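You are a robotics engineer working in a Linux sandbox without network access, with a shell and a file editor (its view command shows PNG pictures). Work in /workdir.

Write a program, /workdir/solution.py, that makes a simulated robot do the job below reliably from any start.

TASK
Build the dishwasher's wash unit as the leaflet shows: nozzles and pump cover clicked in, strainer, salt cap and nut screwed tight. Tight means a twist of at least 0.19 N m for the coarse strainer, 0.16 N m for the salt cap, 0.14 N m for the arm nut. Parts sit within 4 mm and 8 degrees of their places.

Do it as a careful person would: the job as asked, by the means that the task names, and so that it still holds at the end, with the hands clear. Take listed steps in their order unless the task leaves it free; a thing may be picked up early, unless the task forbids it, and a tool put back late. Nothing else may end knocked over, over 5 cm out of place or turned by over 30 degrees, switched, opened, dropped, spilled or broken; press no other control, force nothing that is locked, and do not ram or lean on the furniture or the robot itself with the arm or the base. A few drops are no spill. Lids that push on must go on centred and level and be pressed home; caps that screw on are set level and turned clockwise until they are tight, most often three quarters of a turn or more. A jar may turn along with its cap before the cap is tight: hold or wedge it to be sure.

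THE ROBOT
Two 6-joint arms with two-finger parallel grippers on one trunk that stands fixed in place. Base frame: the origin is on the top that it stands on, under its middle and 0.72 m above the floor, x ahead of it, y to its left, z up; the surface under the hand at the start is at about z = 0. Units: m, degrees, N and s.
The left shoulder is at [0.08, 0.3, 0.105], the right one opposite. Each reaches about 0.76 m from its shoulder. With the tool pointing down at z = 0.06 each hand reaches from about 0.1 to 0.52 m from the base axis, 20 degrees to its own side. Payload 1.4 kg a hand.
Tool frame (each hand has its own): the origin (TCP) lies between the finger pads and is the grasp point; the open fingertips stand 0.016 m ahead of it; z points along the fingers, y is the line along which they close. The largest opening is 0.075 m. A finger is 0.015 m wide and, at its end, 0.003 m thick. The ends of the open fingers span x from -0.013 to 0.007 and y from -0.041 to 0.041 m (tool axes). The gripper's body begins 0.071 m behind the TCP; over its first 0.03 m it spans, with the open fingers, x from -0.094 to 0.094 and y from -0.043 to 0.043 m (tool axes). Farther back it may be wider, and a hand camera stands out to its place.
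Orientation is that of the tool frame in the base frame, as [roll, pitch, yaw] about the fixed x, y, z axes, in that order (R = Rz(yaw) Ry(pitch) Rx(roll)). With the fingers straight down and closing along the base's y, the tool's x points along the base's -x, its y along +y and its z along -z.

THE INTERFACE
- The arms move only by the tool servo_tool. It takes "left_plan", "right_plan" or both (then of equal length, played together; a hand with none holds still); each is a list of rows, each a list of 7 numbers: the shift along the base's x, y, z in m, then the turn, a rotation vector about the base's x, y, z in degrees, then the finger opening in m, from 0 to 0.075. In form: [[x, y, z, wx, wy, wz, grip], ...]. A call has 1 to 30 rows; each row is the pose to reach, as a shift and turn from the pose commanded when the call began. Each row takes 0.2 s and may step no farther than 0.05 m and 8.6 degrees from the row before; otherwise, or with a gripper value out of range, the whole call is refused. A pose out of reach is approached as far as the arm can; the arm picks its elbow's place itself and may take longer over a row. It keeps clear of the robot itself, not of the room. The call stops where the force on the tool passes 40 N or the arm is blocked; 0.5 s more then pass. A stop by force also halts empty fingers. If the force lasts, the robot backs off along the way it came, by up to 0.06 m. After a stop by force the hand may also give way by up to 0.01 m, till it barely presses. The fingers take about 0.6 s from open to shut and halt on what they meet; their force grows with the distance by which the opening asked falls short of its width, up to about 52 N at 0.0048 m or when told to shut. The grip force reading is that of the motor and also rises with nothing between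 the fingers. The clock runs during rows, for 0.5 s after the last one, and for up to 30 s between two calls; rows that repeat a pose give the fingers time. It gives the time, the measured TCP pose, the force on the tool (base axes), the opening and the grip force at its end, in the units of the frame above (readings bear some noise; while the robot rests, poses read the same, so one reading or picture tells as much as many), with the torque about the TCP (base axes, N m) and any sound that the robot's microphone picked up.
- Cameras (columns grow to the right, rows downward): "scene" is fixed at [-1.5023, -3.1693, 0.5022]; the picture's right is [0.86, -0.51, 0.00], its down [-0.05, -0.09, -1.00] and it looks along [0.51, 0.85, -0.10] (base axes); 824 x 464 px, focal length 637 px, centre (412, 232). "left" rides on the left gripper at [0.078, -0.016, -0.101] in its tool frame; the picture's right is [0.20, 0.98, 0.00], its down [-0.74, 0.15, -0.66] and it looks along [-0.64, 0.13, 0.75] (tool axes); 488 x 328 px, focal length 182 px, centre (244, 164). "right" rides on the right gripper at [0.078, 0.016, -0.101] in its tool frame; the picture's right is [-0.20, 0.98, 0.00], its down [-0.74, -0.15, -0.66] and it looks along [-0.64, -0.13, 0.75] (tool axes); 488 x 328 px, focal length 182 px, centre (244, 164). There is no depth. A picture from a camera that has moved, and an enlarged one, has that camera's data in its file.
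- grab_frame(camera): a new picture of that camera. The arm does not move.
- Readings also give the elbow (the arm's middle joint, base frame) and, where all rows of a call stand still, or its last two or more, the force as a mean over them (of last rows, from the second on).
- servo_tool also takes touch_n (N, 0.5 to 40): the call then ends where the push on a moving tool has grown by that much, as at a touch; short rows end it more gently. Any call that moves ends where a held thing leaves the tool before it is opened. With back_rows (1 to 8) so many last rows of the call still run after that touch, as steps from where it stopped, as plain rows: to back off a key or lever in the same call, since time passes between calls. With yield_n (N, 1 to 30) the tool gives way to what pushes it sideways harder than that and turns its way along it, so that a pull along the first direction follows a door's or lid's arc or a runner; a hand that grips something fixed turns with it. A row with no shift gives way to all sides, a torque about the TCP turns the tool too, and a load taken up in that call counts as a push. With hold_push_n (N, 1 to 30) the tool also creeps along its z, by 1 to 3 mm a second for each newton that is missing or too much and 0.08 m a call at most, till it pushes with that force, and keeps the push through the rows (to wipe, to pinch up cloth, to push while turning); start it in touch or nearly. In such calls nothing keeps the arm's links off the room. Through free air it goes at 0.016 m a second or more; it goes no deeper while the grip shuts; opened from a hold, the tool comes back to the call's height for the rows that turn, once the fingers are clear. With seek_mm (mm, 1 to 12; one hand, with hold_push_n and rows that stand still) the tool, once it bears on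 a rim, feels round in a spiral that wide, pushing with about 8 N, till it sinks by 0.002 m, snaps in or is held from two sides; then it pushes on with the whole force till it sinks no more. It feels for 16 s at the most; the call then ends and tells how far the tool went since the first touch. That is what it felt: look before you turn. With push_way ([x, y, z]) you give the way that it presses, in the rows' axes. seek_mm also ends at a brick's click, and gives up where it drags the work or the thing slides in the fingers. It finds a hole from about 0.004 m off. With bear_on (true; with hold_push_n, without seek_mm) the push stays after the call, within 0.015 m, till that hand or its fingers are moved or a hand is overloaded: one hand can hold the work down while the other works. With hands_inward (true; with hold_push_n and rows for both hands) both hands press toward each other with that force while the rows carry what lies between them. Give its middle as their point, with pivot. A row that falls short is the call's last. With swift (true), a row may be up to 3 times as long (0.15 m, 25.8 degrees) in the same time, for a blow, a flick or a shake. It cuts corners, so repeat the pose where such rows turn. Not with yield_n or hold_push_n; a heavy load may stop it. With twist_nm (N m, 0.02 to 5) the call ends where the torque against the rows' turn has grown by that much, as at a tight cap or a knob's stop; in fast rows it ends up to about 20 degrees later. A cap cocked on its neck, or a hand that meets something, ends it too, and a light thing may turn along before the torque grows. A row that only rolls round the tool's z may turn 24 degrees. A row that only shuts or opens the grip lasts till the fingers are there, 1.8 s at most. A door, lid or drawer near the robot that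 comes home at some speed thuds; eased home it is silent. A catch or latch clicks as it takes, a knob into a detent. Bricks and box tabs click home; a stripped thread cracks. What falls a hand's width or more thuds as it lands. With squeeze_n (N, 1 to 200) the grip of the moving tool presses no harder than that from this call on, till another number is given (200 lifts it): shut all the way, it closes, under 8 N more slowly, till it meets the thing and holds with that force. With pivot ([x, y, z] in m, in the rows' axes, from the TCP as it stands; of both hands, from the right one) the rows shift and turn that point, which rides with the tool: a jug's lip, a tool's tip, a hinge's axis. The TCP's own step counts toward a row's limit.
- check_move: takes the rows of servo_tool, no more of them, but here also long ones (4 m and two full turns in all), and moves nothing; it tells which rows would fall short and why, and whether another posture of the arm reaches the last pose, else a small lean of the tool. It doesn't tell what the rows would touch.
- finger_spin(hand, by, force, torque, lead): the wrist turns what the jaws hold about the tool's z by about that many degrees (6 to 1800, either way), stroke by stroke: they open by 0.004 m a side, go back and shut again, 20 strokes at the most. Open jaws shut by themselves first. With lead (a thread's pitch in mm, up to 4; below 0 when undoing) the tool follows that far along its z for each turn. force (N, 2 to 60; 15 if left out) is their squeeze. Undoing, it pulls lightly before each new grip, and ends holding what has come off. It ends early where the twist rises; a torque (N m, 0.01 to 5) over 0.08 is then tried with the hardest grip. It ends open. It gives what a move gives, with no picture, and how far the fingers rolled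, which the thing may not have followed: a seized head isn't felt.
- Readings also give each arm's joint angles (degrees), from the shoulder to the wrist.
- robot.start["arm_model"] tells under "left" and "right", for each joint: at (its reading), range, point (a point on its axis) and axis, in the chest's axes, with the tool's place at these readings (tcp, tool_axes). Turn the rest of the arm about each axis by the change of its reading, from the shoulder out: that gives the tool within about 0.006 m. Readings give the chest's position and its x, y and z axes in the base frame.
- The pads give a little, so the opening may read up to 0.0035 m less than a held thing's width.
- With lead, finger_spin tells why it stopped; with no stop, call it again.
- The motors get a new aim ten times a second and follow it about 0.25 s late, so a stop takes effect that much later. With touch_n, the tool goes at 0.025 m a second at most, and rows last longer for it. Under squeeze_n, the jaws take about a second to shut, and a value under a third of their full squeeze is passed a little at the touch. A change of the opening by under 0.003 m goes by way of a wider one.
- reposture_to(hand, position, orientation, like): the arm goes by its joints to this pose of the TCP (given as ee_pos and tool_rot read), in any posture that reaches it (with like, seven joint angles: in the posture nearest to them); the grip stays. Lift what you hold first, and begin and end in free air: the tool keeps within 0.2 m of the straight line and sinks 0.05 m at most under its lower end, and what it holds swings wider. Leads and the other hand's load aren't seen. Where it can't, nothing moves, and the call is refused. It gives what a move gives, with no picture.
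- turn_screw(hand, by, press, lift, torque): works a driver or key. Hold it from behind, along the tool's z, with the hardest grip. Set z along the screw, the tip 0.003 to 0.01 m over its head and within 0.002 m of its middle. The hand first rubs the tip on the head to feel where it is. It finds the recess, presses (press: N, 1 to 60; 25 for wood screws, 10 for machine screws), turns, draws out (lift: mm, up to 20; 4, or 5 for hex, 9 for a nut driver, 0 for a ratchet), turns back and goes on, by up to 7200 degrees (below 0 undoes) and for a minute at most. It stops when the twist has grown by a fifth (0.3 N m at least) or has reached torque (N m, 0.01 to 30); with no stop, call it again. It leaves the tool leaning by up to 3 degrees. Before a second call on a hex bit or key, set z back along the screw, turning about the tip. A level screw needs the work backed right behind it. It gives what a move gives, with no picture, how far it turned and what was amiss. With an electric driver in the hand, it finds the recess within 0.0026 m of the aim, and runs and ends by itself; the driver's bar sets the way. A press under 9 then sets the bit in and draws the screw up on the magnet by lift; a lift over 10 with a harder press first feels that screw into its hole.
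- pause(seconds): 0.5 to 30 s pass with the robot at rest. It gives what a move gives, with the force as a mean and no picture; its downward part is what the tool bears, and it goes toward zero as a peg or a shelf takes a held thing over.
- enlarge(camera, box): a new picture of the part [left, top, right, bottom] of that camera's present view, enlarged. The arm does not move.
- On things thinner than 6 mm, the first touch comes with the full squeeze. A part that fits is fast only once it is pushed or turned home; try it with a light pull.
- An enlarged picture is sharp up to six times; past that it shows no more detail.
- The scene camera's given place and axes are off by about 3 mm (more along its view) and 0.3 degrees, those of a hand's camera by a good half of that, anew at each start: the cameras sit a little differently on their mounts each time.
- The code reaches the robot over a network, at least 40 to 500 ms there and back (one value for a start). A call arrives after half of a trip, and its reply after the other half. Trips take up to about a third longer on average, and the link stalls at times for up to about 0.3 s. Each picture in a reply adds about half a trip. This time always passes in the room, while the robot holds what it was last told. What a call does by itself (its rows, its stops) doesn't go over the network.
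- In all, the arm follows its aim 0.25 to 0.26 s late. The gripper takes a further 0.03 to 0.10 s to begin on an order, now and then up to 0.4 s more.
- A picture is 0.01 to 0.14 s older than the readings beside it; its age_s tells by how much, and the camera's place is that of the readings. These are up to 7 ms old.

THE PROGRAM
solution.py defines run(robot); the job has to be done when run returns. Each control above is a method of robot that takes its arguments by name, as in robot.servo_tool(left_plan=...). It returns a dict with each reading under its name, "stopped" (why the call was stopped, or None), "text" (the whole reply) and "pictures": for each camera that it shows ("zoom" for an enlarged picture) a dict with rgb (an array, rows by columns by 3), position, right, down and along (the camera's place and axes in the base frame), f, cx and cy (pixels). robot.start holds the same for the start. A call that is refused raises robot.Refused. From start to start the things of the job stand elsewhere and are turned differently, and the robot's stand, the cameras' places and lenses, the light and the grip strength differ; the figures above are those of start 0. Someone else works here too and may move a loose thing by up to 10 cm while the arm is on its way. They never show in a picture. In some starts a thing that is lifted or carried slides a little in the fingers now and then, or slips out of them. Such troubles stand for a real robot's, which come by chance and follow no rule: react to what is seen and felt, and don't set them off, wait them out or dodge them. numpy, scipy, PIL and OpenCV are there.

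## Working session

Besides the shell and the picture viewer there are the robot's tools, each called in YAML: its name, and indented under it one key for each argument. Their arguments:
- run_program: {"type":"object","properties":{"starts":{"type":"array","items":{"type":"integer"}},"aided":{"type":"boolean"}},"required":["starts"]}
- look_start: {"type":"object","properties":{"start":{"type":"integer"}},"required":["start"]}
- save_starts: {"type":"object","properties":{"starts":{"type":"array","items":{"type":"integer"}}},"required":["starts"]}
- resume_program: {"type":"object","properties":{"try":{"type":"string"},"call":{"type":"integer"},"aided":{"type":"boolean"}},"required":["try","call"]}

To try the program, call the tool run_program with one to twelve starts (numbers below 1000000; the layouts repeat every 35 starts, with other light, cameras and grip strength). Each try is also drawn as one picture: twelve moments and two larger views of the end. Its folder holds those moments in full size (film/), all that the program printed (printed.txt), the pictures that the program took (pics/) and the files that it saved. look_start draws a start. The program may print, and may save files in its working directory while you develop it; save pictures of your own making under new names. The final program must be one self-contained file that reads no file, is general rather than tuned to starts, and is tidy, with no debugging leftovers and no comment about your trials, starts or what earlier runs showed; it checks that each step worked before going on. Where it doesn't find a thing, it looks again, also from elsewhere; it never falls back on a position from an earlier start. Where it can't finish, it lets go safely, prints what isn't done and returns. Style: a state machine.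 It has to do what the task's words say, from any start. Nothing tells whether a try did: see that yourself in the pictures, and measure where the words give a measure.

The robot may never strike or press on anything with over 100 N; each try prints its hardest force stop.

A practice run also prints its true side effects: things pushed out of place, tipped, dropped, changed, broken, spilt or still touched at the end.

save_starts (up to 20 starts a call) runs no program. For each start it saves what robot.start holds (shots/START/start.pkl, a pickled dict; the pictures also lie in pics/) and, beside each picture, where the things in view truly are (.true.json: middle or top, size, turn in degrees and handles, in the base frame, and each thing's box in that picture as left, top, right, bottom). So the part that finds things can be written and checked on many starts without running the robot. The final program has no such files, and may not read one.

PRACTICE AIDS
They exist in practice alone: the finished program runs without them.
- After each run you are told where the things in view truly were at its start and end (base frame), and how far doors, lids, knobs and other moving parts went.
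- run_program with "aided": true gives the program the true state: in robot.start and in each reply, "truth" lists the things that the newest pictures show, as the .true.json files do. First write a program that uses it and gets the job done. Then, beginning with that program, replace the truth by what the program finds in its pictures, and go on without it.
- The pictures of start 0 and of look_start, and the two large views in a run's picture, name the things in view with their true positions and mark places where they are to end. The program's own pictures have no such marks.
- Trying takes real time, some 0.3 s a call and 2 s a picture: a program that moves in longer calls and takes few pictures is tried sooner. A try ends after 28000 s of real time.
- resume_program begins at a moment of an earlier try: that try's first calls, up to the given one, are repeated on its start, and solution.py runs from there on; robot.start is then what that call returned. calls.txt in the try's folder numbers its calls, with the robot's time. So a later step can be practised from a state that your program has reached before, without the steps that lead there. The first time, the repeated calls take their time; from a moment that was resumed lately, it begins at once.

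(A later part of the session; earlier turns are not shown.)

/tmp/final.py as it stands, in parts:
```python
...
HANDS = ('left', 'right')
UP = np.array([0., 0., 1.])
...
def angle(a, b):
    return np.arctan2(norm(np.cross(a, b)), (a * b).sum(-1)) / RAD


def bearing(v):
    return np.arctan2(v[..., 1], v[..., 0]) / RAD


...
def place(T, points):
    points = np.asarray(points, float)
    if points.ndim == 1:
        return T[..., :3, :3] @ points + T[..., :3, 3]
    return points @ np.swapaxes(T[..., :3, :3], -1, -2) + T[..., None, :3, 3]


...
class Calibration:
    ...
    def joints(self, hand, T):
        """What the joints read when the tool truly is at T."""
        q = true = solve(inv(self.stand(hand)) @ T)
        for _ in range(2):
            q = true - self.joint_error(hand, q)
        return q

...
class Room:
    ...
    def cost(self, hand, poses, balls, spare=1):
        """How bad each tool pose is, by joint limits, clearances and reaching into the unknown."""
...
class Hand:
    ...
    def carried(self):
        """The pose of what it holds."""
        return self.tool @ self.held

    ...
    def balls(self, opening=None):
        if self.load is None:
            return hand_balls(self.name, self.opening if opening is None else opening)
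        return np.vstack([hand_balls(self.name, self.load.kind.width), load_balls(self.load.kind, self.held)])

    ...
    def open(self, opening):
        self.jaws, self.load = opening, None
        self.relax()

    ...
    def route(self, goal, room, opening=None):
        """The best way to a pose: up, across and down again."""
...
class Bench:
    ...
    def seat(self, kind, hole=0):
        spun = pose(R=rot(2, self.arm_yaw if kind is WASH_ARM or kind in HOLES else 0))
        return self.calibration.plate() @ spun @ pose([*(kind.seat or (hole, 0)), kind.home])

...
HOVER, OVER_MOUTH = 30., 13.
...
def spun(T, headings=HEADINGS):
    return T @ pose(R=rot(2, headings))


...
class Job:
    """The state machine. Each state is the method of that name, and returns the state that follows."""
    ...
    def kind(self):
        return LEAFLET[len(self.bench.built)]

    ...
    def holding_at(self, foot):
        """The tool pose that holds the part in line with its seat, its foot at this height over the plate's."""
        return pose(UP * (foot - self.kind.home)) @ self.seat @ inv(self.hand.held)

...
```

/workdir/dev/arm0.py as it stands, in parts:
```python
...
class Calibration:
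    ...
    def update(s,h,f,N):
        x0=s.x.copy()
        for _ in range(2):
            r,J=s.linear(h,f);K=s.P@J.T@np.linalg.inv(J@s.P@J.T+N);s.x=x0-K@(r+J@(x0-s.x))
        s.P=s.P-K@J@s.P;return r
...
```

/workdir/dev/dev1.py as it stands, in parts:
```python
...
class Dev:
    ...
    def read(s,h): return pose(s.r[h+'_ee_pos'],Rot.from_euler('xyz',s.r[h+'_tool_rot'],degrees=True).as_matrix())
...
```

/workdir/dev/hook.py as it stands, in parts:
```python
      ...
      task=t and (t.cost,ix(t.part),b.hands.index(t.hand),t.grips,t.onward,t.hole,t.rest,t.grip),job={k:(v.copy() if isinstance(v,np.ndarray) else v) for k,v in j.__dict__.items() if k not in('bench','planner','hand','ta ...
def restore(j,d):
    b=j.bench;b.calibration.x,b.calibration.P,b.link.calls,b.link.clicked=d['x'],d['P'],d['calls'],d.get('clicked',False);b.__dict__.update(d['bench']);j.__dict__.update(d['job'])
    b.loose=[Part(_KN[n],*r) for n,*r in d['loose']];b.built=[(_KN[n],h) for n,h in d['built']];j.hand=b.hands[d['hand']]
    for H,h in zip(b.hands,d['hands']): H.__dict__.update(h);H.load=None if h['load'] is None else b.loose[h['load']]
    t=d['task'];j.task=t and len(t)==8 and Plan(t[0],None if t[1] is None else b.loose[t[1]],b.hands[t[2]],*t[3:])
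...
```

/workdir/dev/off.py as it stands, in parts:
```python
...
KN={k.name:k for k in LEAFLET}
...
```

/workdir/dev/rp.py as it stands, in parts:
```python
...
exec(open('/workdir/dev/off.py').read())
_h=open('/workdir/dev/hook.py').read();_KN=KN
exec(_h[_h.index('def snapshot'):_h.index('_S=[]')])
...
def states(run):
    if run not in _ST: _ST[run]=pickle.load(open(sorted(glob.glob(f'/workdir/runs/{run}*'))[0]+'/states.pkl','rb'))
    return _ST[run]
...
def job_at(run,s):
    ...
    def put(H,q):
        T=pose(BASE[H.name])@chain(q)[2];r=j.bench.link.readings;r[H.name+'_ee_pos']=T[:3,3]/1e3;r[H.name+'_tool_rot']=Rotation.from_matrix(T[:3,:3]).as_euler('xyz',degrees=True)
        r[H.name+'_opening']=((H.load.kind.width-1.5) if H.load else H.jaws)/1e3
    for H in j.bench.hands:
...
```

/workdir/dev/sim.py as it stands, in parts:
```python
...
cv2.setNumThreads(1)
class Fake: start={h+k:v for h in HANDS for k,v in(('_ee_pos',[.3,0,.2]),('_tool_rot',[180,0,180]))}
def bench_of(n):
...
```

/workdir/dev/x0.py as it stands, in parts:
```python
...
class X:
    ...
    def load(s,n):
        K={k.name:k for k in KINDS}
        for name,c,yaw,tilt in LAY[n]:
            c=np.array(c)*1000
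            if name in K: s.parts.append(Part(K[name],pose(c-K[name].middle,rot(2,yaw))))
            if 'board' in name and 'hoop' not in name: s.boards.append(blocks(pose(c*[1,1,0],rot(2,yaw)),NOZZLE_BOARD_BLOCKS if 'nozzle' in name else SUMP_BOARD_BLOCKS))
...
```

```bash
cd /workdir; cat dev/off.py; cat dev/v.py; sed -n 1,239p src/g_find.py
```

```text
# offline helpers: exec(open('dev/off.py').read())
import glob,pickle,sys
for _f in sorted(glob.glob('/workdir/src/[a-z]_*.py')): exec(compile(open(_f).read(),_f,'exec'))
np.set_printoptions(precision=2,suppress=True,linewidth=220)
def log(*a): print(*[np.round(x,1) if isinstance(x,np.ndarray) else '%.2f'%x if isinstance(x,(float,np.floating)) else x for x in a])
sys.path.insert(0,'/workdir/dev')
from mos import mosaic
def revive(d):
    p=Picture.__new__(Picture);p.__dict__.update({k:v for k,v in d.items() if k not in('png','free','shape','drawn')})
    p.rgb=cv2.imdecode(d['png'],1);p.free=np.unpackbits(d['free'])[:d['shape'][0]*d['shape'][1]].reshape(d['shape']).astype(bool)
    p.smooth=cv2.GaussianBlur(p.rgb.astype(np.float32),(0,0),.6);p.directions=None;p.__dict__.setdefault("screens",[]);return p
_C={}
def pic(run,call):
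    if run not in _C: _C[run]=pickle.load(open(sorted(glob.glob(f'/workdir/runs/{run}*'))[0]+'/pics.pkl','rb'))
    return revive([d for d in _C[run] if d['call']==call][0])
def drawn(p):
    im=p.rgb.copy()
    for U,col in zip(p.__dict__.get('drawn',[])[::-1][:3],((0,255,0),(255,0,255),(0,255,255))):
        for u in U: cv2.circle(im,(int(u[0]*16),int(u[1]*16)),10,col,-1,cv2.LINE_AA,4)
    return im
def sheet(ps,cols=3,name='a',scale=1,labels=None): mosaic([drawn(p) if hasattr(p,'rgb') else p for p in ps],cols,f'/workdir/pics/{name}.png',scale=scale,labels=labels)
LAYS=pickle.load(open('/workdir/dev/layouts.pkl','rb'))
exec(open('/workdir/dev/laytxt.py').read())
def old(n,cal):
    L=pickle.load(open(glob.glob(f'/workdir/runs/0[01][901]_start{n}')[0]+'/log.pkl','rb'))
    ps=[Picture(list(r['pictures'].values())[0],list(r['pictures'])[0],75,cal) for k,r in L if k=='pic']
    for p in ps: p.wood=wood_shade(p)
    return ps
KN={k.name:k for k in LEAFLET}
def oldcal(n):
    cal=Calibration();cal.x,cal.P=pickle.load(open('/workdir/dev/oldcal%d.pkl'%(n%2),'rb'))[n];return cal
# usage: v.py RUN out cols idx [scale]  (idx over pictures; prefix c for call numbers range a:b)
import sys,glob,pickle,cv2,numpy as np;sys.path.insert(0,'/workdir/dev')
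from mos import mosaic
P=pickle.load(open(sorted(glob.glob(f'/workdir/runs/{sys.argv[1]}*'))[0]+'/pics.pkl','rb'));a=sys.argv[4]
if a[0]=='c': C=set(eval('list(np.r_[%s])'%a[1:]));idx=[i for i,p in enumerate(P) if p['call'] in C]
else: idx=eval('list(np.r_[%s])'%a.replace('N',str(len(P))))
ims=[]
for i in idx:
    im=cv2.imdecode(P[i]['png'],1)
    if 'raw' not in sys.argv:
      for U,col in zip(P[i].get('drawn',[])[::-1][:3],((0,255,0),(255,0,255),(0,255,255))):
        for u in U: cv2.circle(im,(int(u[0]*16),int(u[1]*16)),10,col,-1,cv2.LINE_AA,4)
    ims.append(im)
print(len(P),len(ims));mosaic(ims,int(sys.argv[3]),'/workdir/pics/'+sys.argv[2]+'.png',scale=float(sys.argv[5]) if len(sys.argv)>5 else 1,labels=['%d c%d'%(i,P[i]['call']) for i in idx])
# ---------------------------------------------------------------- finding things

CELL, FAR = 4., 560.
MAP = np.stack(np.meshgrid(np.arange(-60, 720, CELL), np.arange(-820, 820, CELL), [0.], indexing='ij'), -1)[:, :, 0]
USUAL_WOOD = np.array([.35, -.43, 4.8])
COLOURS = {  # by redness, blueness and brightness against the table's wood
    'blue': lambda r, b, v: (b > .58) & (r > -.9),
    'green': lambda r, b, v: (r < -.42) & (b < .15),
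    'red': lambda r, b, v: (r > .33) & (b > -.13),
    'orange': lambda r, b, v: (r > .2) & (b < -.13),
    'yellow': lambda r, b, v: (r + b < -.27) & (b < -.1) & (abs(r + .14) < .26),
    'grey': lambda r, b, v: (b - r > .27) & (b < .58) & (r > -.5),
    'black': lambda r, b, v: COLOURS['grey'](r, b, v) & (v < -.1) | (v < -1.05) & (abs(r) < .3) & (abs(b - .2) < .35),
    'jet': lambda r, b, v: COLOURS['black'](r, b, v) & (v < -.35),
    'white': lambda r, b, v: COLOURS['grey'](r, b, v) & (v > -.15),
    'mesh': lambda r, b, v: COLOURS['grey'](r, b, v) & (v < .3) | (b - r > .13) & (abs(b) < .4) & (abs(v + .7) < .5),
}
LOOKALIKES = [(IMPELLER, WASHER), (SLEEVE, STRAINER, PILLAR, NUT), (COVER, RING), (CHECK_VALVE, DRIVE)]
AXES = np.array([rot(2, around) @ rot(1, tilt) @ UP for tilt in np.arange(0, 181, 22.5)
                 for around in np.linspace(0, 360, max(1, round(16 * np.sin(tilt * RAD))), endpoint=False)])
NOZZLE_BOARD = [Slab(box(95, 125), 0, 8, levels=[8]), Slab(box(80, 42, 0, -65), 8, 20, levels=[20], skin=1.5),
                *[Slab(box(75, 3, 0, y), 8, 16, levels=[16]) for y in (11, 29)],
                *[bore(x, y, 4.5, 21, 12, 8) for x in (-60, -20, 20, 60) for y in (-40, -90)]]
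SUMP_BOARD = [Slab(box(105, 125), 0, 8, levels=[8]), Slab(box(16, 16, 72, -88), 8, 24, levels=[24], step=3.)]


def in_reach(points):
    return (points[..., 0] > -40) & (np.minimum(*(norm((points - base)[..., :2]) for base in BASE.values())) < 660)


def shades(picture):
    return cv2.transform(np.log(picture.smooth + 8), np.array([[1, -1, 0], [0, -1, 1], [1 / 3] * 3]))


def wood_shade(picture, otherwise=USUAL_WOOD):
    """The shade of the table in a whole picture."""
    pixels = np.argwhere(picture.free[::3, ::3]) * 3
    values = shades(picture)[tuple(pixels[in_reach(picture.at_height(pixels[:, ::-1], 0))].T)]
    warm = values[values[:, 0] - values[:, 1] > .45]
    return np.median(warm, 0) if len(warm) > 1000 else otherwise


def coloured(picture, colour):
    return COLOURS[colour](*cv2.split(shades(picture) - np.float32(picture.wood))) & picture.free


def from_above(picture, image, z):
    """An image of a picture's, laid on the map at a height; zero where the map is not seen."""
    Q = place(inv(picture.pose), MAP + z * UP)
    u = np.where(Q[..., 2:] > 20, picture.project(Q), -9).astype(np.float32)
    return cv2.remap((image * picture.free).astype(np.float32), u, None, cv2.INTER_LINEAR)


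def best_place(layers, stencils, region):
    """Slides and turns stencils over layers of the map; the pose in a region where they agree most."""
    options = []
    for yaw in np.arange(0, 180, 3):
        score = region * sum(cv2.filter2D(layer, -1, stencil, borderType=cv2.BORDER_CONSTANT)
                             for layer, stencil in zip(layers, stencils(yaw)))
        options.append((score.max(), pose(MAP.reshape(-1, 3)[score.argmax()], rot(2, yaw))))
    return max(options, key=lambda option: option[0])[1]


def on_stencil(corners, yaw):
    return np.round((np.array(corners) @ rot(2, yaw)[:2, :2].T / CELL + 55)[:, ::-1] * 16).astype(np.int32)


def grey_patch(pictures, corners, z):
    """Where a flat grey thing of this outline best stands out from the wood."""
    def stencils(yaw):
        inside = cv2.fillPoly(np.zeros((111, 111), np.float32), [on_stencil(corners, yaw)], 1, 8, 4)
        rim = cv2.dilate(inside, np.ones((11, 11))) - inside
        return [inside / inside.sum() - rim / rim.sum()]
    grey = sum(from_above(picture, 2. * coloured(picture, 'grey') - 1, z) for picture in pictures)
    return best_place([np.clip(grey, -1, 1)], stencils, in_reach(MAP))


def either_way(pictures, shapes, T, sigmas):
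    """Fits a thing at T and half a turn from it; the better of the two."""
    pictures = sorted(pictures, key=lambda picture: -len(picture.edges(shapes, T)[0]))[:3]
    fits = []
    for half_turn in 0, 180:
        found, _ = fit(pictures, shapes, T @ pose(R=rot(2, half_turn)), spread(sigmas))
        fits.append(fit(pictures, shapes, found, spread(np.multiply(sigmas, .4))))
    return max(fits, key=lambda found: found[1])


def find_plate(picture):
    """The sump plate in one picture, however far off the camera's pose is."""
    return either_way([picture], PLATE, grey_patch([picture], rounded(135, 88, 25), DECK), (7, 7, 12, 3, 3, 3))


def find_wash_arm(pictures):
    T = pose(12 * UP) @ grey_patch(pictures, ARM_OUTLINE, 22)
    return either_way(pictures, WASH_ARM.shapes, T, (8, 6, 6, 3, 1.5, 2))


def find_leaflet(pictures, wash_arm):
    """The middle of the foot of the leaflet, which leans back behind the wash arm."""
    leaning, page = pose(R=rot(1, -70)), [Slab(box(140, 210, 140), -1, 0, levels=[0], step=12.)]
    guess = pose(wash_arm[:3, 3] * [1, 1, 0] + [75, 0, 0])
    pictures = sorted(pictures, key=lambda picture: -len(picture.edges(page, guess @ leaning)[0]))[:4]
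    fits = [fit(pictures[k:] + pictures[:k], page, guess @ leaning, spread((5, 35, 14, 2.5, 1, 1))) for k in range(4)]
    T, found = max(fits, key=lambda entry: entry[1])
    foot = T[:3, 3] - T[:3, 0] * T[2, 3] / T[2, 0]
    return pose(foot, rot(2, bearing(T[:, 1]) - 90)) if found > .5 else guess


def find_board(pictures, shapes, near):
    """A wooden board on the wooden table, by its edges on the map."""
    corners = shapes[0].corners[::2, :2]

    def stencils(yaw):
        layers = np.zeros((2, 111, 111), np.float32)
        points = on_stencil(corners, yaw)
        for k in range(4):
            for layer, wave in zip(layers, (np.cos, np.sin)):
                cv2.line(layer, points[k], points[k - 1], float(wave(2 * (yaw + 90 * k) * RAD)), 1, 8, 4)
        return layers

    layers, views = 0, .5
    for picture in pictures:
        seen = cv2.erode(from_above(picture, ~coloured(picture, 'grey'), 6), np.ones((5, 5))) > .99
        brightness = from_above(picture, shades(picture)[..., 2], 6)
        gy, gx = cv2.Sobel(brightness, -1, 1, 0), cv2.Sobel(brightness, -1, 0, 1)
        layers = layers + np.array([gx * gx - gy * gy, 2 * gx * gy]) * seen / (gx * gx + gy * gy + .1)
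        views = views + seen
    layers = [cv2.GaussianBlur(np.float32(layer / views), (0, 0), 1) for layer in layers]
    T = best_place(layers, stencils, norm(MAP - near) < 220)
    T, found = either_way(pictures, shapes, T, (4, 4, 1.5, .4, .4, 1.5))
    fixed, ways = spread((.5, .5, .5, .05, .05, .2)), T @ pose(R=rot(2, np.array([0, 180])))
    return max(ways, key=lambda way: fit(pictures, shapes[1:], way, fixed, False, (2, 2))[1]), found


def filled(picture, kind, distance):
    """The pixels of a kind's colour, with small gaps and all holes closed."""
    gap = int(np.clip((4 if kind is SLEEVE else 1.5) * picture.f / distance, 1, 31))
    mask = cv2.morphologyEx(coloured(picture, kind.colour).astype(np.uint8), cv2.MORPH_CLOSE, np.ones((gap, gap)))
    outlines, _ = cv2.findContours(mask, cv2.RETR_LIST, cv2.CHAIN_APPROX_SIMPLE)
    for outline in outlines:
        if cv2.contourArea(outline) < (2.5 * kind.size * picture.f / distance) ** 2:
            cv2.drawContours(mask, [outline], 0, 1, -1)
    return mask


def sightings(picture, kind):
    """Places where a whole picture shows a patch of a kind's colour and about its size."""
    _, _, stats, middles = cv2.connectedComponentsWithStats(filled(picture, kind, 330))
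    points = picture.at_height(middles[1:], kind.height / 2 + (14 if kind in (RING, WASHER) else 4))
    high = picture.at_height(middles[1:], kind.height / 2 + DECK)
    points = np.where(sideways(high, blocks(picture.calibration.plate(), PLATE_BLOCKS[:1])) < 0, high, points)
    Q = place(inv(picture.pose), points)
    areas = stats[1:, 4] * Q[:, 2] ** 3 / picture.f ** 2 / norm(Q)
    share = areas / (kind.radius * (1.3 * kind.height + 2 * kind.radius))
    keep = in_reach(points) & (share > .15) & (share < 3.5) & (stats[1:, 4] > 5) & (norm(Q) < FAR)
    return points[keep], np.exp(-np.log(share[keep]) ** 2)


def candidates(pictures, kind):
    """Places where several pictures agree on a sighting, the best first, each with its share of the votes."""
    seen = [sightings(picture, kind) for picture in pictures]
    points = np.vstack([spots for spots, _ in seen])
    votes, voters = np.zeros(len(points)), np.full(len(points), 1.)
    for picture, (spots, weights) in zip(pictures, seen):
        eye = picture.pose[:3, 3]
        distance = norm(points - eye)
        weight = picture.shows(place(inv(picture.pose), points)) * (distance < FAR) * 300 / distance
        miss = norm(np.cross((points - eye)[:, None], unit(spots - eye))) / (8 + .12 * kind.size)
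        votes += weight * (weights * np.exp(-miss ** 2 / 2)).max(1, initial=0)
        voters += weight
    chosen = []
    for k in np.argsort(-votes / voters):
        if votes[k] / voters[k] > .08 and all(norm(points[k] - point) > kind.size * .8 for point, _ in chosen):
            chosen.append((points[k], votes[k] / voters[k]))
    return chosen


def likeness(picture, kind, T, mask):
    """How well a part at T would explain the pixels of its colour, from 0 to 1."""
    height, width = mask.shape
    whole = picture.silhouette(pieces(kind.shapes, T), (height + 300, width + 300), -150)
    inside = whole[150:-150, 150:-150]
    around = cv2.distanceTransform(1 - inside, cv2.DIST_L2, 3) < .2 * np.sqrt(whole.sum())
    seen, mask = (inside > 0) & picture.free, mask > 0
    return (seen & mask).sum() / max((seen | around & mask).sum(), .7 * whole.sum(), 1)


def usual(kind, T):
    """How readily a part would rest this way: upright, tipped on an edge, on its side or on its head."""
    tilt, slender = angle(T[:3, 2], UP), kind.height > 2.6 * kind.radius
    if tilt < 33:
        return 1 if tilt < 8 else .75 if slender else .95
    if slender:
        return .93 if 65 < tilt < 115 or tilt > 170 else .75
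    return .55 if kind.height < kind.radius else .75


def identify(picture, kind, point, floor, depth=3):
    """The part near a point in an enlarged picture, however it lies."""
    distance = norm(point - picture.pose[:3, 3])
    mask = filled(picture, kind, distance)

    def resting(axis, pixel):
        middle = picture.at_height(pixel, floor + kind.rise(axis))
        return pose(middle, swing(UP, axis)) @ pose(-kind.middle)

    centre, solids, guesses = picture.pixel(point), pieces(kind.shapes, np.eye(4)), []
    spans = picture.pixel(point + kind.size * picture.pose[:3, :2].T) - centre
    scale = 24 / norm(spans).max()
    shift = np.c_[scale * np.eye(2), 40 - scale * centre]
    small = cv2.warpAffine(cv2.blur(np.float32(picture.free * (2. * mask - 1)), (3, 3)), shift, (81, 81))
    astray = np.float32(.1 * ((np.indices((39, 39)) - 19.) ** 2).sum(0) * (kind.size / 24 / 25) ** 2)
    for axis in AXES[AXES[:, 2] > -.1] if kind.two_ended else AXES:
        T = resting(axis, centre)
        inside = np.float32(picture.silhouette([place(T, s) for s in solids], (43, 43), centre - 21 / scale, scale))
        rim = .5 * (cv2.dilate(inside, np.ones((5, 5))) - inside)
        scores = cv2.matchTemplate(small, (inside - rim) / max(inside.sum() + rim.sum(), 1), cv2.TM_CCORR)
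        _, score, _, best = cv2.minMaxLoc(scores - astray)
        guesses.append((score + .5 * usual(kind, T) + .1 * (axis[2] > .99), axis, centre + (np.array(best) - 19) / scale))
    guesses.sort(key=lambda guess: -guess[0])
    tried, options = [], [Part(kind, pose(point), 0.)]
    for score, axis, pixel in guesses:
        if len(tried) < 5 and score > max(.7, guesses[0][0] - .22) and all(angle(axis, a) > 30 for a in tried):
            tried.append(axis)
            part = appraise(picture, kind, resting(axis, pixel), (2, 2, 2, 8, 8, .1), depth, mask)
            options.append(appraise(picture, kind, part.pose, (2, 2, 2, 4, 4, .1), depth / 2, mask, coarse=False))
    return max(options, key=lambda part: part.trust * len(picture.edges(kind.shapes, part.pose)[0]) ** .15)


def appraise(picture, kind, guess, sigmas, depth=0, mask=None, coarse=True):
    """Fits a part near a guess, `depth` more freely along the line of sight; trust goes by edges and colour."""
    eye = picture.pose[:3, 3]
    sight = place(inv(guess), eye) - kind.middle
    slide = np.r_[depth * unit(sight), 0, 0, 0]
    T, found = fit([picture], kind.shapes, guess, spread(sigmas, kind.middle) + np.outer(slide, slide), coarse)
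    mask = filled(picture, kind, norm(sight)) if mask is None else mask
    if kind.two_ended and T[2, 2] < 0:
        T = T @ about(kind.middle, rot(0, 180))
    return Part(kind, T, found * np.sqrt(likeness(picture, kind, T, mask)) * usual(kind, T), eye)
```

```bash
cd /workdir; for r in runs/04[02]_start*; do echo $(basename $r) $(grep -E "^[0-9|]+ (arm 0|plan wash)" $r/log.txt | head -2 | cut -d' ' -f2- | tr '\n' ' ' | cut -c1-130) $(grep -A6 "plan wash" $r/log.txt | grep recheck | head -1 | cut -d' ' -f3-) ; done; grep -H "travel" runs/04[02]_start*/log.txt | awk '{if ($5>25) print}' | sed 's/runs.//;s/.log.txt//' | head -50
```

```text
040_start0 arm 0.95 [497. -18. 11.9] -85.10 plan wash arm left cost 1.5 lean 35 hole 0 rest None at [496.9 -18. 18.9] 0.93 [-0.6 -1. 0.7] tilt 1 TRUE [501. -12. 19.] y-85 t0
040_start1 arm 0.79 [ 453.4 -121.2 12.7] 95.21 plan wash arm left cost 1.5 lean 35 hole 0 rest None at [ 453.2 -121.3 19.7] 0.91 [ 2. 0.6 -1.5] tilt 0 TRUE [ 455. -120. 19.] y-85 t0
040_start16 arm 0.95 [505.5 -28.5 12.1] -93.58 plan wash arm right cost 1.5 lean 25 hole 0 rest None at [505.4 -28.5 19.1] 0.91 [ 6.1 -0.1 2.7] tilt 1 TRUE [516. -26. 19.] y-92 t0
040_start19 arm 0.95 [ 502.9 -119.1 10. ] 84.77 plan wash arm right cost 1.7 lean 10 hole 0 rest None at [ 502.8 -119. 17. ] 0.95 [-3.1 -2.2 4.2] tilt 1 TRUE [ 509. -118. 19.] y-95 t0
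040_start2 arm 0.62 [493.3 -25.2 9.3] 92.32 plan wash arm right cost 1.9 lean 10 hole 0 rest None at [492.3 -25.1 16.2] 0.92 [ 2.7 -1.4 1.2] tilt 2 TRUE [495. -20. 19.] y-87 t0
040_start24 arm 0.77 [ 425.9 -145.6 12.8] 98.99 plan wash arm right cost 1.3 lean 15 hole 0 rest None at [ 425.8 -145.7 19.8] 0.94 [-2.6 -2.3 0.3] tilt 0 TRUE [ 442. -145. 19.] y-81 t0
040_start34 arm 0.96 [494. -39.9 11. ] -83.60 plan wash arm right cost 1.8 lean 25 hole 0 rest None at [493.8 -40. 18. ] 0.94 [-1.3 -0.2 2.4] tilt 1 TRUE [482. -35. 19.] y-83 t0
040_start7 arm 0.80 [497.5 -1.8 13.9] 90.43 plan wash arm left cost 1.5 lean 30 hole 0 rest None at [497.5 -1.7 20.9] 0.91 [ 2.3 1.6 -2. ] tilt 1 TRUE [499. -4. 19.] y-90 t0
042_start1 arm 0.86 [ 453.1 -121.5 12.3] 95.45 plan wash arm right cost 1.6 lean 20 hole 0 rest None at [ 452.9 -121.6 19.3] 0.95 [ 2.3 -0.9 -1.7] tilt 1 TRUE [ 455. -120. 19.] y-85 t0
042_start12 arm 0.89 [ 396. -130.7 11.8] 90.03 plan wash arm right cost 1.4 lean 20 hole 0 rest None at [ 395.9 -130.7 18.8] 0.94 [-1.1 0.1 0.9] tilt 0 TRUE [ 395. -130. 19.] y-90 t0
042_start15 arm 0.93 [ 486.7 -130.4 11.9] -87.76 plan wash arm right cost 1.7 lean 15 hole 0 rest None at [ 486.6 -130.3 18.9] 0.95 [-5.2 -1.7 -1.7] tilt 0 TRUE [ 492. -125. 19.] y-87 t0
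042_start18 arm 0.92 [479.4 -42.1 13. ] 84.51 plan wash arm right cost 1.9 lean 25 hole 0 rest None at [479.3 -42. 20. ] 0.92 [ 1.3 3. -0.9] tilt 1 TRUE [472. -36. 19.] y-95 t0
042_start19 arm 0.92 [ 504.4 -120. 9. ] -94.80 plan wash arm right cost 1.9 lean 20 hole 0 rest None at [ 504.2 -120. 16. ] 0.95 [-4.8 0.2 4.9] tilt 1 TRUE [ 509. -118. 19.] y-95 t0
042_start2 arm 0.61 [496.7 -25.3 8.6] 92.56 plan wash arm right cost 5.5 lean -30 hole 0 rest None at [495. -25.3 15.4] 0.82 [ 0.1 -1. 1.4] tilt 13 TRUE [495. -20. 19.] y-87 t0
042_start22 arm 0.97 [508.2 -23.3 12.4] -87.94 plan wash arm right cost 1.9 lean 35 hole 0 rest None at [508.1 -23.4 19.4] 0.95 [-1.9 3.9 -0.3] tilt 0 TRUE [510. -21. 19.] y-88 t0
042_start23 arm 0.96 [453.5 215.4 12.2] -89.89 plan wash arm left cost 1.5 lean 15 hole 0 rest None at [453.3 215.4 19.2] 0.89 [-1.8 0.1 0.7] tilt 0 TRUE [451. 216. 19.] y-90 t0
042_start29 arm 0.98 [ 497.4 -133.4 11.9] 90.07 plan wash arm right cost 1.6 lean 20 hole 0 rest None at [ 497.3 -133.4 18.9] 0.96 [-1. 0.8 0.4] tilt 0 TRUE [ 495. -130. 19.] y-90 t0
042_start3 arm 0.97 [479.9 164.2 12.2] -94.45 plan wash arm left cost 2.0 lean 20 hole 0 rest None at [479.8 164.2 19.2] 0.92 [-0.9 2.3 0.7] tilt 0 TRUE [482. 164. 19.] y-94 t0
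042_start32 arm 0.97 [496.8 -79.7 12.7] 90.37
042_start6 arm 0.88 [497.5 87. 8.1] -94.54 plan wash arm left cost 2.1 lean 20 hole 0 rest None at [497.3 87. 15.1] 0.89 [-3.1 0.5 3.4] tilt 1 TRUE [499. 82. 19.] y87 t0
040_start0:0|0 travel left cost 174.3 top 254
040_start0:1|3 travel right cost 92.8 top 253
040_start0:274|458 travel left cost 32.2 top 135
040_start1:0|0 travel left cost 176.9 top 254
040_start1:1|3 travel right cost 94.2 top 253
040_start1:126|230 travel right cost 54.2 top 130
040_start1:299|515 travel left cost 32.8 top 210
040_start1:856|1464 travel left cost 53.7 top 216
040_start16:0|0 travel left cost 274.2 top 254
040_start16:1|3 travel right cost 54.9 top 254
040_start16:281|484 travel left cost 32.5 top 185
040_start19:0|0 travel left cost 183.7 top 254
040_start19:1|3 travel right cost 105.3 top 253
040_start19:334|555 travel left cost 32.2 top 134
040_start2:0|0 travel left cost 161.5 top 253
040_start2:1|2 travel right cost 106.2 top 253
040_start2:289|408 travel left cost 32.1 top 102
040_start2:452|660 travel left cost 152.9 top 255
040_start2:479|725 travel left cost 26.9 top 245
040_start2:483|737 travel left cost 27.3 top 245
040_start2:485|739 travel left cost 27.3 top 245
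040_start2:489|749 travel left cost 154.5 top 243
040_start2:491|753 travel left cost 28.6 top 251
040_start2:495|770 travel left cost 27.7 top 243
040_start2:503|784 travel left cost 26.7 top 245
040_start2:514|810 travel left cost 28.1 top 267
040_start2:516|813 travel left cost 35.1 top 245
040_start2:520|826 travel left cost 35.9 top 245
040_start2:522|828 travel left cost 903.2 top 264
040_start2:524|832 travel left cost 1017.9 top 269
040_start2:535|857 travel left cost 35.9 top 265
040_start2:537|860 travel left cost 43.1 top 245
040_start2:541|873 travel left cost 43.7 top 245
040_start2:543|875 travel left cost 43.6 top 245
040_start2:547|883 travel left cost 42.5 top 250
040_start2:552|891 travel left cost 37.0 top 250
040_start24:0|0 travel left cost 283.9 top 254
040_start24:1|2 travel right cost 116.5 top 254
040_start24:288|427 travel left cost 33.0 top 201
040_start34:0|0 travel left cost 111.6 top 254
040_start34:1|2 travel right cost 83.6 top 253
040_start34:292|508 travel left cost 32.2 top 134
040_start7:0|0 travel left cost 168.0 top 254
040_start7:1|3 travel right cost 87.1 top 254
040_start7:288|422 travel left cost 32.2 top 101
042_start1:0|0 travel left cost 176.9 top 254
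042_start1:1|3 travel right cost 94.2 top 253
042_start1:290|491 travel left cost 32.5 top 186
042_start12:0|0 travel left cost 164.2 top 254
042_start12:1|2 travel right cost 80.0 top 253
```

```bash
cd /workdir; export OMP_NUM_THREADS=1; grep -H "travel" runs/042_start*/log.txt | awk '{if ($5>20 && $1!~/:[012]\|/) print}' | sed 's/runs.042_//;s/.log.txt//;s/travel//' | tr '\n' ';' | cut -c1-2500; echo; python dev/v.py 042_start2/ a 3 c363:371 0.9; cat src/d_vision.py
```

```text
start1:290|491  left cost 32.5 top 186;start12:358|491  right cost 32.1 top 102;start15:283|406  left cost 32.1 top 124;start18:280|399  left cost 32.0 top 107;start19:309|514  left cost 32.2 top 134;start2:290|416  left cost 32.1 top 102;start2:371|508  right cost 391.6 top 250;start2:488|679  right cost 520.9 top 250;start2:514|709  right cost 366.1 top 250;start2:613|854  right cost 326.3 top 250;start2:734|1004  right cost 532.9 top 250;start22:308|441  left cost 32.2 top 150;start23:267|446  left cost 32.1 top 107;start29:278|456  left cost 32.1 top 101;start3:323|499  left cost 32.3 top 181;start6:268|422  left cost 32.3 top 101;

# ---------------------------------------------------------------- fitting shapes to pictures

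FRAME, FOCAL = np.array([488, 328]), 182.


def hand_pieces(opening):
    """Convex pieces of the hand that its own camera sees."""
    knee = [(9.5, 0, -15), (9.5, 6.5, -15), (-30, 0, -15), (-30, 6.5, -15)]
    finger = [np.array([(7.5, 0, 16), (7.5, 2.2, 16), (-2.5, 0, 16), (-2.5, 2.2, 16)] + knee),
              np.array(knee + [(11, 24, -55), (11, 24, -71), (10, 4.5, -71), (-62, 3, -71), (-62, 24, -71)])]
    body = np.array([(x, y, z) for x in (-60, 9) for y in (-50, 50) for z in (-64, -95)])
    return [(piece + [0, opening / 2, 0]) * [1, side, 1] for side in (1, -1) for piece in finger] + [body]


class Picture:
    """A hand camera's picture, with the pixels that neither the hand nor other known things cover."""

    def __init__(self, data, hand, opening, calibration):
        self.rgb, self.f, self.centre = data['rgb'], data['f'], np.array([data['cx'], data['cy']]) - .5
        self.hand, self.calibration = hand, calibration
        axes = Rotation.from_matrix(np.c_[data['right'], data['down'], data['along']]).as_matrix()
        self.q = solve(pose(1e3 * np.array(data['position']) - BASE[hand], axes) @ inv(MOUNT[hand]))
        self.smooth = cv2.GaussianBlur(self.rgb.astype(np.float32), (0, 0), .6)
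        self.free, self.directions = np.ones(self.rgb.shape[:2], bool), None
        self.screens = []  # shapes, each with its pose, that may hide edges
        self.relocate()
        self.cover([place(self.tool, piece) for piece in hand_pieces(opening)], 1 + 2.5 * self.f / FOCAL)

    def relocate(self):
        self.tool = self.calibration.tool(self.hand, self.q)
        self.pose = self.tool @ self.calibration.mount(self.hand)

    def project(self, Q):
        return self.centre + self.f * Q[..., :2] / np.maximum(Q[..., 2:], 1)

    def pixel(self, points):
        return self.project(place(inv(self.pose), points))

    def ray(self, pixels):
        flat = (np.asarray(pixels, float) - self.centre) / self.f
        return unit(np.concatenate([flat, np.ones_like(flat[..., :1])], -1)) @ self.pose[:3, :3].T

    def at_height(self, pixels, z):
        ray = self.ray(pixels)
        return self.pose[:3, 3] + ray * (z - self.pose[2, 3]) / np.minimum(ray[..., 2:], -1e-3)

    def silhouette(self, pieces, canvas=None, corner=0, scale=1):
        """The pixels that convex pieces fill; on a canvas of its own, from a corner on and scaled."""
        mask, view = np.zeros(canvas or self.free.shape, np.uint8), inv(self.pose)
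        for points in pieces:
            Q = place(view, points)
            ahead, behind = Q[Q[:, 2] > 10, None], Q[Q[:, 2] <= 10]
            if len(ahead):
                cuts = ahead + (behind - ahead) * (ahead[..., 2:] - 10) / (ahead[..., 2:] - behind[:, 2:])
                Q = np.vstack([ahead[:, 0], *cuts]) if len(behind) else Q
                corners = np.round(((self.project(Q) - corner) * scale).clip(-2e4, 2e4) * 16).astype(np.int32)
                cv2.fillConvexPoly(mask, cv2.convexHull(corners), 1, 8, 4)
        return mask

    def cover(self, pieces, margin=3, but=()):
        apart = cv2.distanceTransform(1 - self.silhouette(pieces), cv2.DIST_L2, 3) > margin
        self.free, self.directions = self.free & (apart | (self.silhouette(but) > 0)), None

    def shows(self, Q, border=3):
        u = self.project(Q)
        shown = (Q[:, 2] > 20) & (u > border).all(1) & (u < np.array(self.free.shape[::-1]) - border - 1).all(1)
        shown[shown] = self.free[u[shown, 1].astype(int), u[shown, 0].astype(int)]
        return shown

    def field(self, blur):
        """Edge directions as doubled angles, blurred."""
        if self.directions is None:
            gx, gy = cv2.Sobel(self.smooth, -1, 1, 0) / 8, cv2.Sobel(self.smooth, -1, 0, 1) / 8
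            xx, xy, yy = (gx * gx).sum(2), (gx * gy).sum(2), (gy * gy).sum(2)
            self.directions = np.dstack([xx - yy, 2 * xy]) * np.float32(self.free / (xx + yy + 60))[..., None]
        return cv2.GaussianBlur(self.directions, (0, 0), blur)

    def edges(self, shapes, T):
        """A thing's edge points in view: in its frame, in the camera's, and their normals in the picture."""
        view = inv(self.pose) @ T
        eye = inv(view)[:3, 3]
        points, tangents = (np.vstack(a) for a in zip(*(shape.edges(eye) for shape in shapes)))
        shown = self.shows(place(view, points))
        for shape in shapes:
            shown[shown] = ~shape.hides(points[shown], eye)
        for shape, at in self.screens:
            shown[shown] = ~shape.hides(place(inv(at) @ T, points[shown]), place(inv(at) @ T, eye))
        Q, t = place(view, points[shown]), tangents[shown] @ view[:3, :3].T
        along = unit(t[:, :2] * Q[:, 2:] - Q[:, :2] * t[:, 2:])
        return points[shown], Q, np.c_[-along[:, 1], along[:, 0]]

    def match(self, Q, normals, reach):
        """Offset to the likeliest edge along each normal, and the trust in it."""
        steps = np.arange(-reach - 2, reach + 3)
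        line = self.project(Q)[:, None] + steps[:, None] * normals[:, None]
        across = (normals[:, ::-1] * [1, -1])[:, None]
        colours = sum(cv2.remap(self.smooth, (line + k * across).astype(np.float32), None, cv2.INTER_CUBIC,
                                borderMode=cv2.BORDER_REPLICATE) for k in (-1, 0, 1)) / 3
        slope = norm(colours[:, 2:] - colours[:, :-2]) / 2
        mid, steps = slope[:, 1:-1], steps[2:-2]
        peaks = (mid >= slope[:, :-2]) & (mid >= slope[:, 2:])
        score = peaks * mid / (mid + 4) * np.exp(-(steps / reach) ** 2)
        i, j = np.arange(len(Q)), score.argmax(1)
        a, b, c = slope[i, j], slope[i, j + 1], slope[i, j + 2]
        offsets = (steps[j] + .5 * (a - c) / np.minimum(a - 2 * b + c, -1e-6)).clip(-reach, reach)
        return offsets, np.where(score[i, j] > 0, b * b / (b * b + 25), 0)


def pieces(shapes, T):
    return [place(T, solid) for shape in shapes for solid in shape.solids()]


def spread(sigmas, centre=(0, 0, 0)):
    """Covariance of a twist, from its spreads about a centre."""
    A = np.eye(6)
    A[:3, 3:] = np.cross(centre, np.eye(3)).T * RAD
    return A @ np.diag(np.square(sigmas)) @ A.T


def search(picture, shapes, T, covariance, draws=900):
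    """Coarse pose: draws poses round T and narrows in on those whose edges lie on the picture's."""
    points, Q, normals = picture.edges(shapes, T)
    if len(points) < 12:
        return T
    rng = np.random.default_rng(0)
    keep = rng.permutation(len(points))[:200]
    points, (nx, ny) = np.float32(np.c_[points[keep], np.ones(len(keep))].T), normals[keep].T
    doubled = np.float32(np.c_[nx * nx - ny * ny, 2 * nx * ny]).ravel() / len(keep)
    lens = np.c_[picture.f * np.eye(3, 2), [*picture.centre, 1]] @ (inv(picture.pose) @ T)[:3]
    root = np.linalg.cholesky(covariance + 1e-9 * np.eye(6))

    def pixels(z):
        x, y, depth = np.float32(lens @ twist(z @ root.T)).swapaxes(0, 1).copy() @ points
        return x / depth.clip(1), y / depth.clip(1)

    z = rng.normal(size=(3 * draws, 6))
    scatter = np.std(pixels(z[:50]), axis=1).mean()
    for blur in np.geomspace(np.clip(scatter / 4, 1.5, 8), 1.2, 5).round(1):
        score = cv2.remap(picture.field(blur), *pixels(z), cv2.INTER_LINEAR).reshape(len(z), -1) @ doubled
        best = z[np.argsort(.003 * (z * z).sum(1) - score)[:40]]
        z = best[rng.integers(0, 40, draws)]
        z = z + .6 * rng.multivariate_normal(np.zeros(6), np.cov(best.T) + 1e-4 * np.eye(6), draws)
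        z[0] = best[0]
    return T @ twist(best[0] @ root.T)


def fit(pictures, shapes, guess, covariance, coarse=True, reaches=(5, 4, 3, 2, 2)):
    """The pose that lays a thing's edges on the pictures', and the share of its edges that are found."""
    T = search(pictures[0], shapes, guess, covariance) if coarse else guess
    stiffness = np.linalg.inv(covariance + 1e-8 * np.eye(6))
    for reach in reaches:
        rows = []
        for picture in pictures:
            points, Q, normals = picture.edges(shapes, T)
            if len(points):
                g = np.c_[normals, -(normals * Q[:, :2]).sum(1) / Q[:, 2]] * picture.f / Q[:, 2:]
                g = g @ picture.pose[:3, :3].T @ T[:3, :3]
                rows.append((np.c_[g, np.cross(points, g) * RAD], *picture.match(Q, normals, reach)))
        if sum(len(row[1]) for row in rows) < 12:
            return T, 0.
        J, offsets, trust = (np.concatenate(a) for a in zip(*rows))
        moved, step = twist_of(inv(guess) @ T), np.zeros(6)
        for _ in range(4):
            w = trust / (1 + ((offsets - J @ step) / (.3 * reach)) ** 2)
            step = np.linalg.solve(J.T @ (J * w[:, None]) + stiffness, J.T @ (w * offsets) - stiffness @ moved)
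        T = T @ twist(step)
    for picture in pictures: picture.__dict__.setdefault('drawn', []).append(picture.project(picture.edges(shapes, T)[1]))  #dbg
    return T, (trust * (abs(offsets - J @ step) < 1)).mean()

Traceback (most recent call last):
  File "/workdir/dev/v.py", line 4, in <module>
    P=pickle.load(open(sorted(glob.glob(f'/workdir/runs/{sys.argv[1]}*'))[0]+'/pics.pkl','rb'));a=sys.argv[4]
                  ~~~~^^^^^^^^^^^^^^^^^^^^^^^^^^^^^^^^^^^^^^^^^^^^^^^^^^^^^^^^^^^^^^^^^^^^^^^^
NotADirectoryError: [Errno 20] Not a directory: '/workdir/runs/042_start2/calls.txt/pics.pkl'
```

```bash
cd /workdir; export OMP_NUM_THREADS=1; sed -i "s#sorted(glob.glob(f'/workdir/runs/{sys.argv\[1\]}\*'))\[0\]#'/workdir/runs/'+sys.argv[1]#" dev/v.py; cat >> dev/off.py <<'E'
class Fake: start={h+k:v for h in HANDS for k,v in(('_ee_pos',[.3,0,.2]),('_tool_rot',[180,0,180]))}
_H=open('/workdir/dev/hook.py').read();_KN=KN;exec(_H[_H.index('def restore'):_H.index('_S=[]')])
def job_at(run,call,name=None):
    S=[s for s in pickle.load(open('/workdir/runs/%s/states.pkl'%run,'rb')) if s[1]['calls']>=call and name in(None,s[0])]
    j=Job(Fake);restore(j,S[0][1]);print(S[0][0],S[0][1]['calls'])
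    for H in j.bench.hands:
        T=H.ordered;j.bench.link.readings.update({H.name+'_ee_pos':T[:3,3]/1e3,H.name+'_tool_rot':Rotation.from_matrix(T[:3,:3]).as_euler('xyz',degrees=True),H.name+'_opening':(H.load.kind.width if H.load else H.jaws)/1e3})
    return j
def lean(g): return angle(g[:3,2],-UP)*np.sign(g[0,2])
E
sed -i '/^class Fake/d;/^def lean/d' dev/sim.py
cat > /tmp/t1.py <<'E'
exec(open('/workdir/dev/off.py').read())
j=job_at('042_start2',370,'CARRY');b=j.bench;h=j.hand;k=j.kind
print('q',h.q,'carried',h.carried[:3,3],bearing(h.carried[:,0]),angle(h.carried[:3,2],UP))
j.seat=spun(b.seat(k),330.);goal=j.holding_at(k.mouth+OVER_MOUTH)
print('goal q',b.calibration.joints(h.name,goal))
room=b.room(h);c,path=h.route(goal,room);print(c)
for T in path:
    C=T@h.held;print(T[:3,3].round(),b.calibration.joints(h.name,T).round(),'arm',C[:3,3].round(),round(bearing(C[:,0])),'tilt %.0f'%angle(C[:3,2],UP),'ends z',place(C,[[170,0,0],[-170,0,0]])[:,2].round(),room.cost(h.name,T[None],h.balls(),-10).round())
E
python /tmp/t1.py; python dev/v.py 042_start2 a 3 c363:371 0.9
```

```text
CARRY 370
q [ 19.73  33.21  88.86  33.34  27.83 107.81] carried [498.01 -25.49  40.52] -88.12628831544102 11.708685151947131
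goal q [ 82.05  11.29  94.93  71.1  -26.77 -92.73]
372.86577773239503
[494. -31. 250.] [ 20.  39.  34.  83.  28. 108.] arm [498. -25. 235.] -88 tilt 12 ends z [236. 234.] [1.]
[480. -22. 246.] [ 21.  38.  36.  83.  26. 102.] arm [484. -17. 231.] -82 tilt 15 ends z [241. 221.] [1.]
[465. -15. 242.] [23. 37. 37. 83. 24. 96.] arm [470. -10. 227.] -76 tilt 18 ends z [246. 208.] [1.]
[451.  -8. 239.] [25. 36. 38. 83. 23. 90.] arm [456.  -4. 223.] -70 tilt 21 ends z [252. 195.] [1.]
[437.  -3. 235.] [27. 35. 40. 83. 21. 84.] arm [442.   2. 220.] -63 tilt 24 ends z [258. 181.] [1.]
[423.   1. 231.] [29. 34. 41. 83. 19. 78.] arm [428.   6. 216.] -57 tilt 27 ends z [265. 167.] [1.]
[410.   4. 227.] [31. 33. 42. 83. 18. 72.] arm [415.   8. 212.] -51 tilt 30 ends z [271. 153.] [1.]
[397.   6. 223.] [33. 32. 44. 83. 16. 67.] arm [402.  11. 208.] -44 tilt 33 ends z [277. 140.] [1.]
[384.   7. 220.] [34. 31. 45. 83. 14. 61.] arm [390.  12. 205.] -38 tilt 35 ends z [283. 127.] [1.]
[373.   7. 217.] [36. 30. 46. 83. 13. 55.] arm [378.  12. 202.] -31 tilt 37 ends z [289. 115.] [1.]
[362.   7. 214.] [38. 29. 47. 83. 11. 49.] arm [367.  12. 199.] -23 tilt 39 ends z [294. 104.] [1.]
[351.   6. 211.] [40. 29. 49. 83.  9. 44.] arm [357.  11. 196.] -15 tilt 41 ends z [298.  94.] [2.]
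[342.   4. 209.] [42. 28. 50. 83.  8. 38.] arm [347.   9. 194.] -7 tilt 42 ends z [302.  86.] [112.]
[333.   2. 207.] [44. 27. 51. 83.  6. 32.] arm [338.   7. 192.] 2 tilt 43 ends z [305.  79.] [84.]
[325.  -0. 205.] [45. 26. 53. 83.  4. 27.] arm [330.   5. 191.] 11 tilt 44 ends z [307.  74.] [64.]
[317.  -3. 204.] [47. 25. 54. 83.  3. 21.] arm [323.   2. 190.] 21 tilt 45 ends z [309.  70.] [2.]
[311.  -5. 204.] [49. 24. 55. 83.  1. 15.] arm [316.  -0. 189.] 30 tilt 45 ends z [310.  68.] [1.]
[305.  -8. 203.] [51. 23. 56. 83. -1. 10.] arm [310.  -3. 189.] 40 tilt 45 ends z [310.  68.] [1.]
[299. -10. 204.] [53. 22. 58. 83. -2.  4.] arm [304.  -5. 189.] 50 tilt 45 ends z [309.  69.] [1.]
[294. -12. 204.] [54. 21. 59. 83. -4. -2.] arm [299.  -8. 190.] 60 tilt 45 ends z [307.  72.] [1.]
[290. -14. 206.] [56. 21. 60. 83. -6. -7.] arm [295. -10. 191.] 69 tilt 44 ends z [304.  77.] [1.]
[286. -16. 207.] [ 58.  20.  61.  83.  -7. -13.] arm [291. -11. 192.] 78 tilt 43 ends z [301.  83.] [1.]
[282. -17. 209.] [ 60.  19.  63.  83.  -9. -19.] arm [287. -13. 194.] 87 tilt 42 ends z [297.  91.] [1.]
[279. -18. 211.] [ 62.  18.  64.  83. -10. -24.] arm [284. -14. 196.] 95 tilt 40 ends z [292. 100.] [1.]
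[276. -18. 214.] [ 63.  17.  65.  83. -12. -30.] arm [281. -14. 199.] 102 tilt 39 ends z [287. 110.] [1.]
[273. -18. 217.] [ 65.  16.  66.  83. -14. -35.] arm [278. -14. 201.] 109 tilt 37 ends z [281. 121.] [1.]
[270. -18. 220.] [ 67.  15.  68.  83. -15. -41.] arm [275. -14. 204.] 116 tilt 35 ends z [275. 133.] [1.]
[267. -16. 223.] [ 69.  14.  69.  83. -17. -47.] arm [271. -13. 208.] 123 tilt 32 ends z [269. 146.] [1.]
[264. -15. 226.] [ 71.  14.  70.  83. -19. -52.] arm [268. -12. 211.] 129 tilt 30 ends z [263. 159.] [1.]
[260. -13. 230.] [ 72.  13.  71.  83. -20. -58.] arm [265. -10. 214.] 135 tilt 27 ends z [256. 172.] [1.]
[256. -10. 234.] [ 74.  12.  73.  83. -22. -64.] arm [261.  -8. 218.] 141 tilt 24 ends z [250. 186.] [1.]
[252.  -7. 237.] [ 76.  11.  74.  83. -24. -69.] arm [257.  -5. 221.] 148 tilt 21 ends z [244. 199.] [1.]
[247.  -4. 241.] [ 78.  10.  75.  83. -25. -75.] arm [252.  -2. 225.] 154 tilt 18 ends z [239. 211.] [1.]
[242.  -0. 244.] [ 79.   9.  77.  83. -27. -80.] arm [248.   1. 228.] 160 tilt 15 ends z [233. 223.] [1.]
[236.   3. 247.] [ 81.   8.  78.  83. -28. -86.] arm [242.   4. 232.] 166 tilt 12 ends z [229. 235.] [1.]
[230.   7. 250.] [ 83.   7.  79.  83. -30. -92.] arm [236.   8. 235.] 173 tilt 9 ends z [225. 245.] [1.]
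[230.   7. 152.] [ 82.  11.  95.  71. -27. -93.] arm [235.   5. 136.] 173 tilt 0 ends z [136. 136.] [0.]
320 4
```

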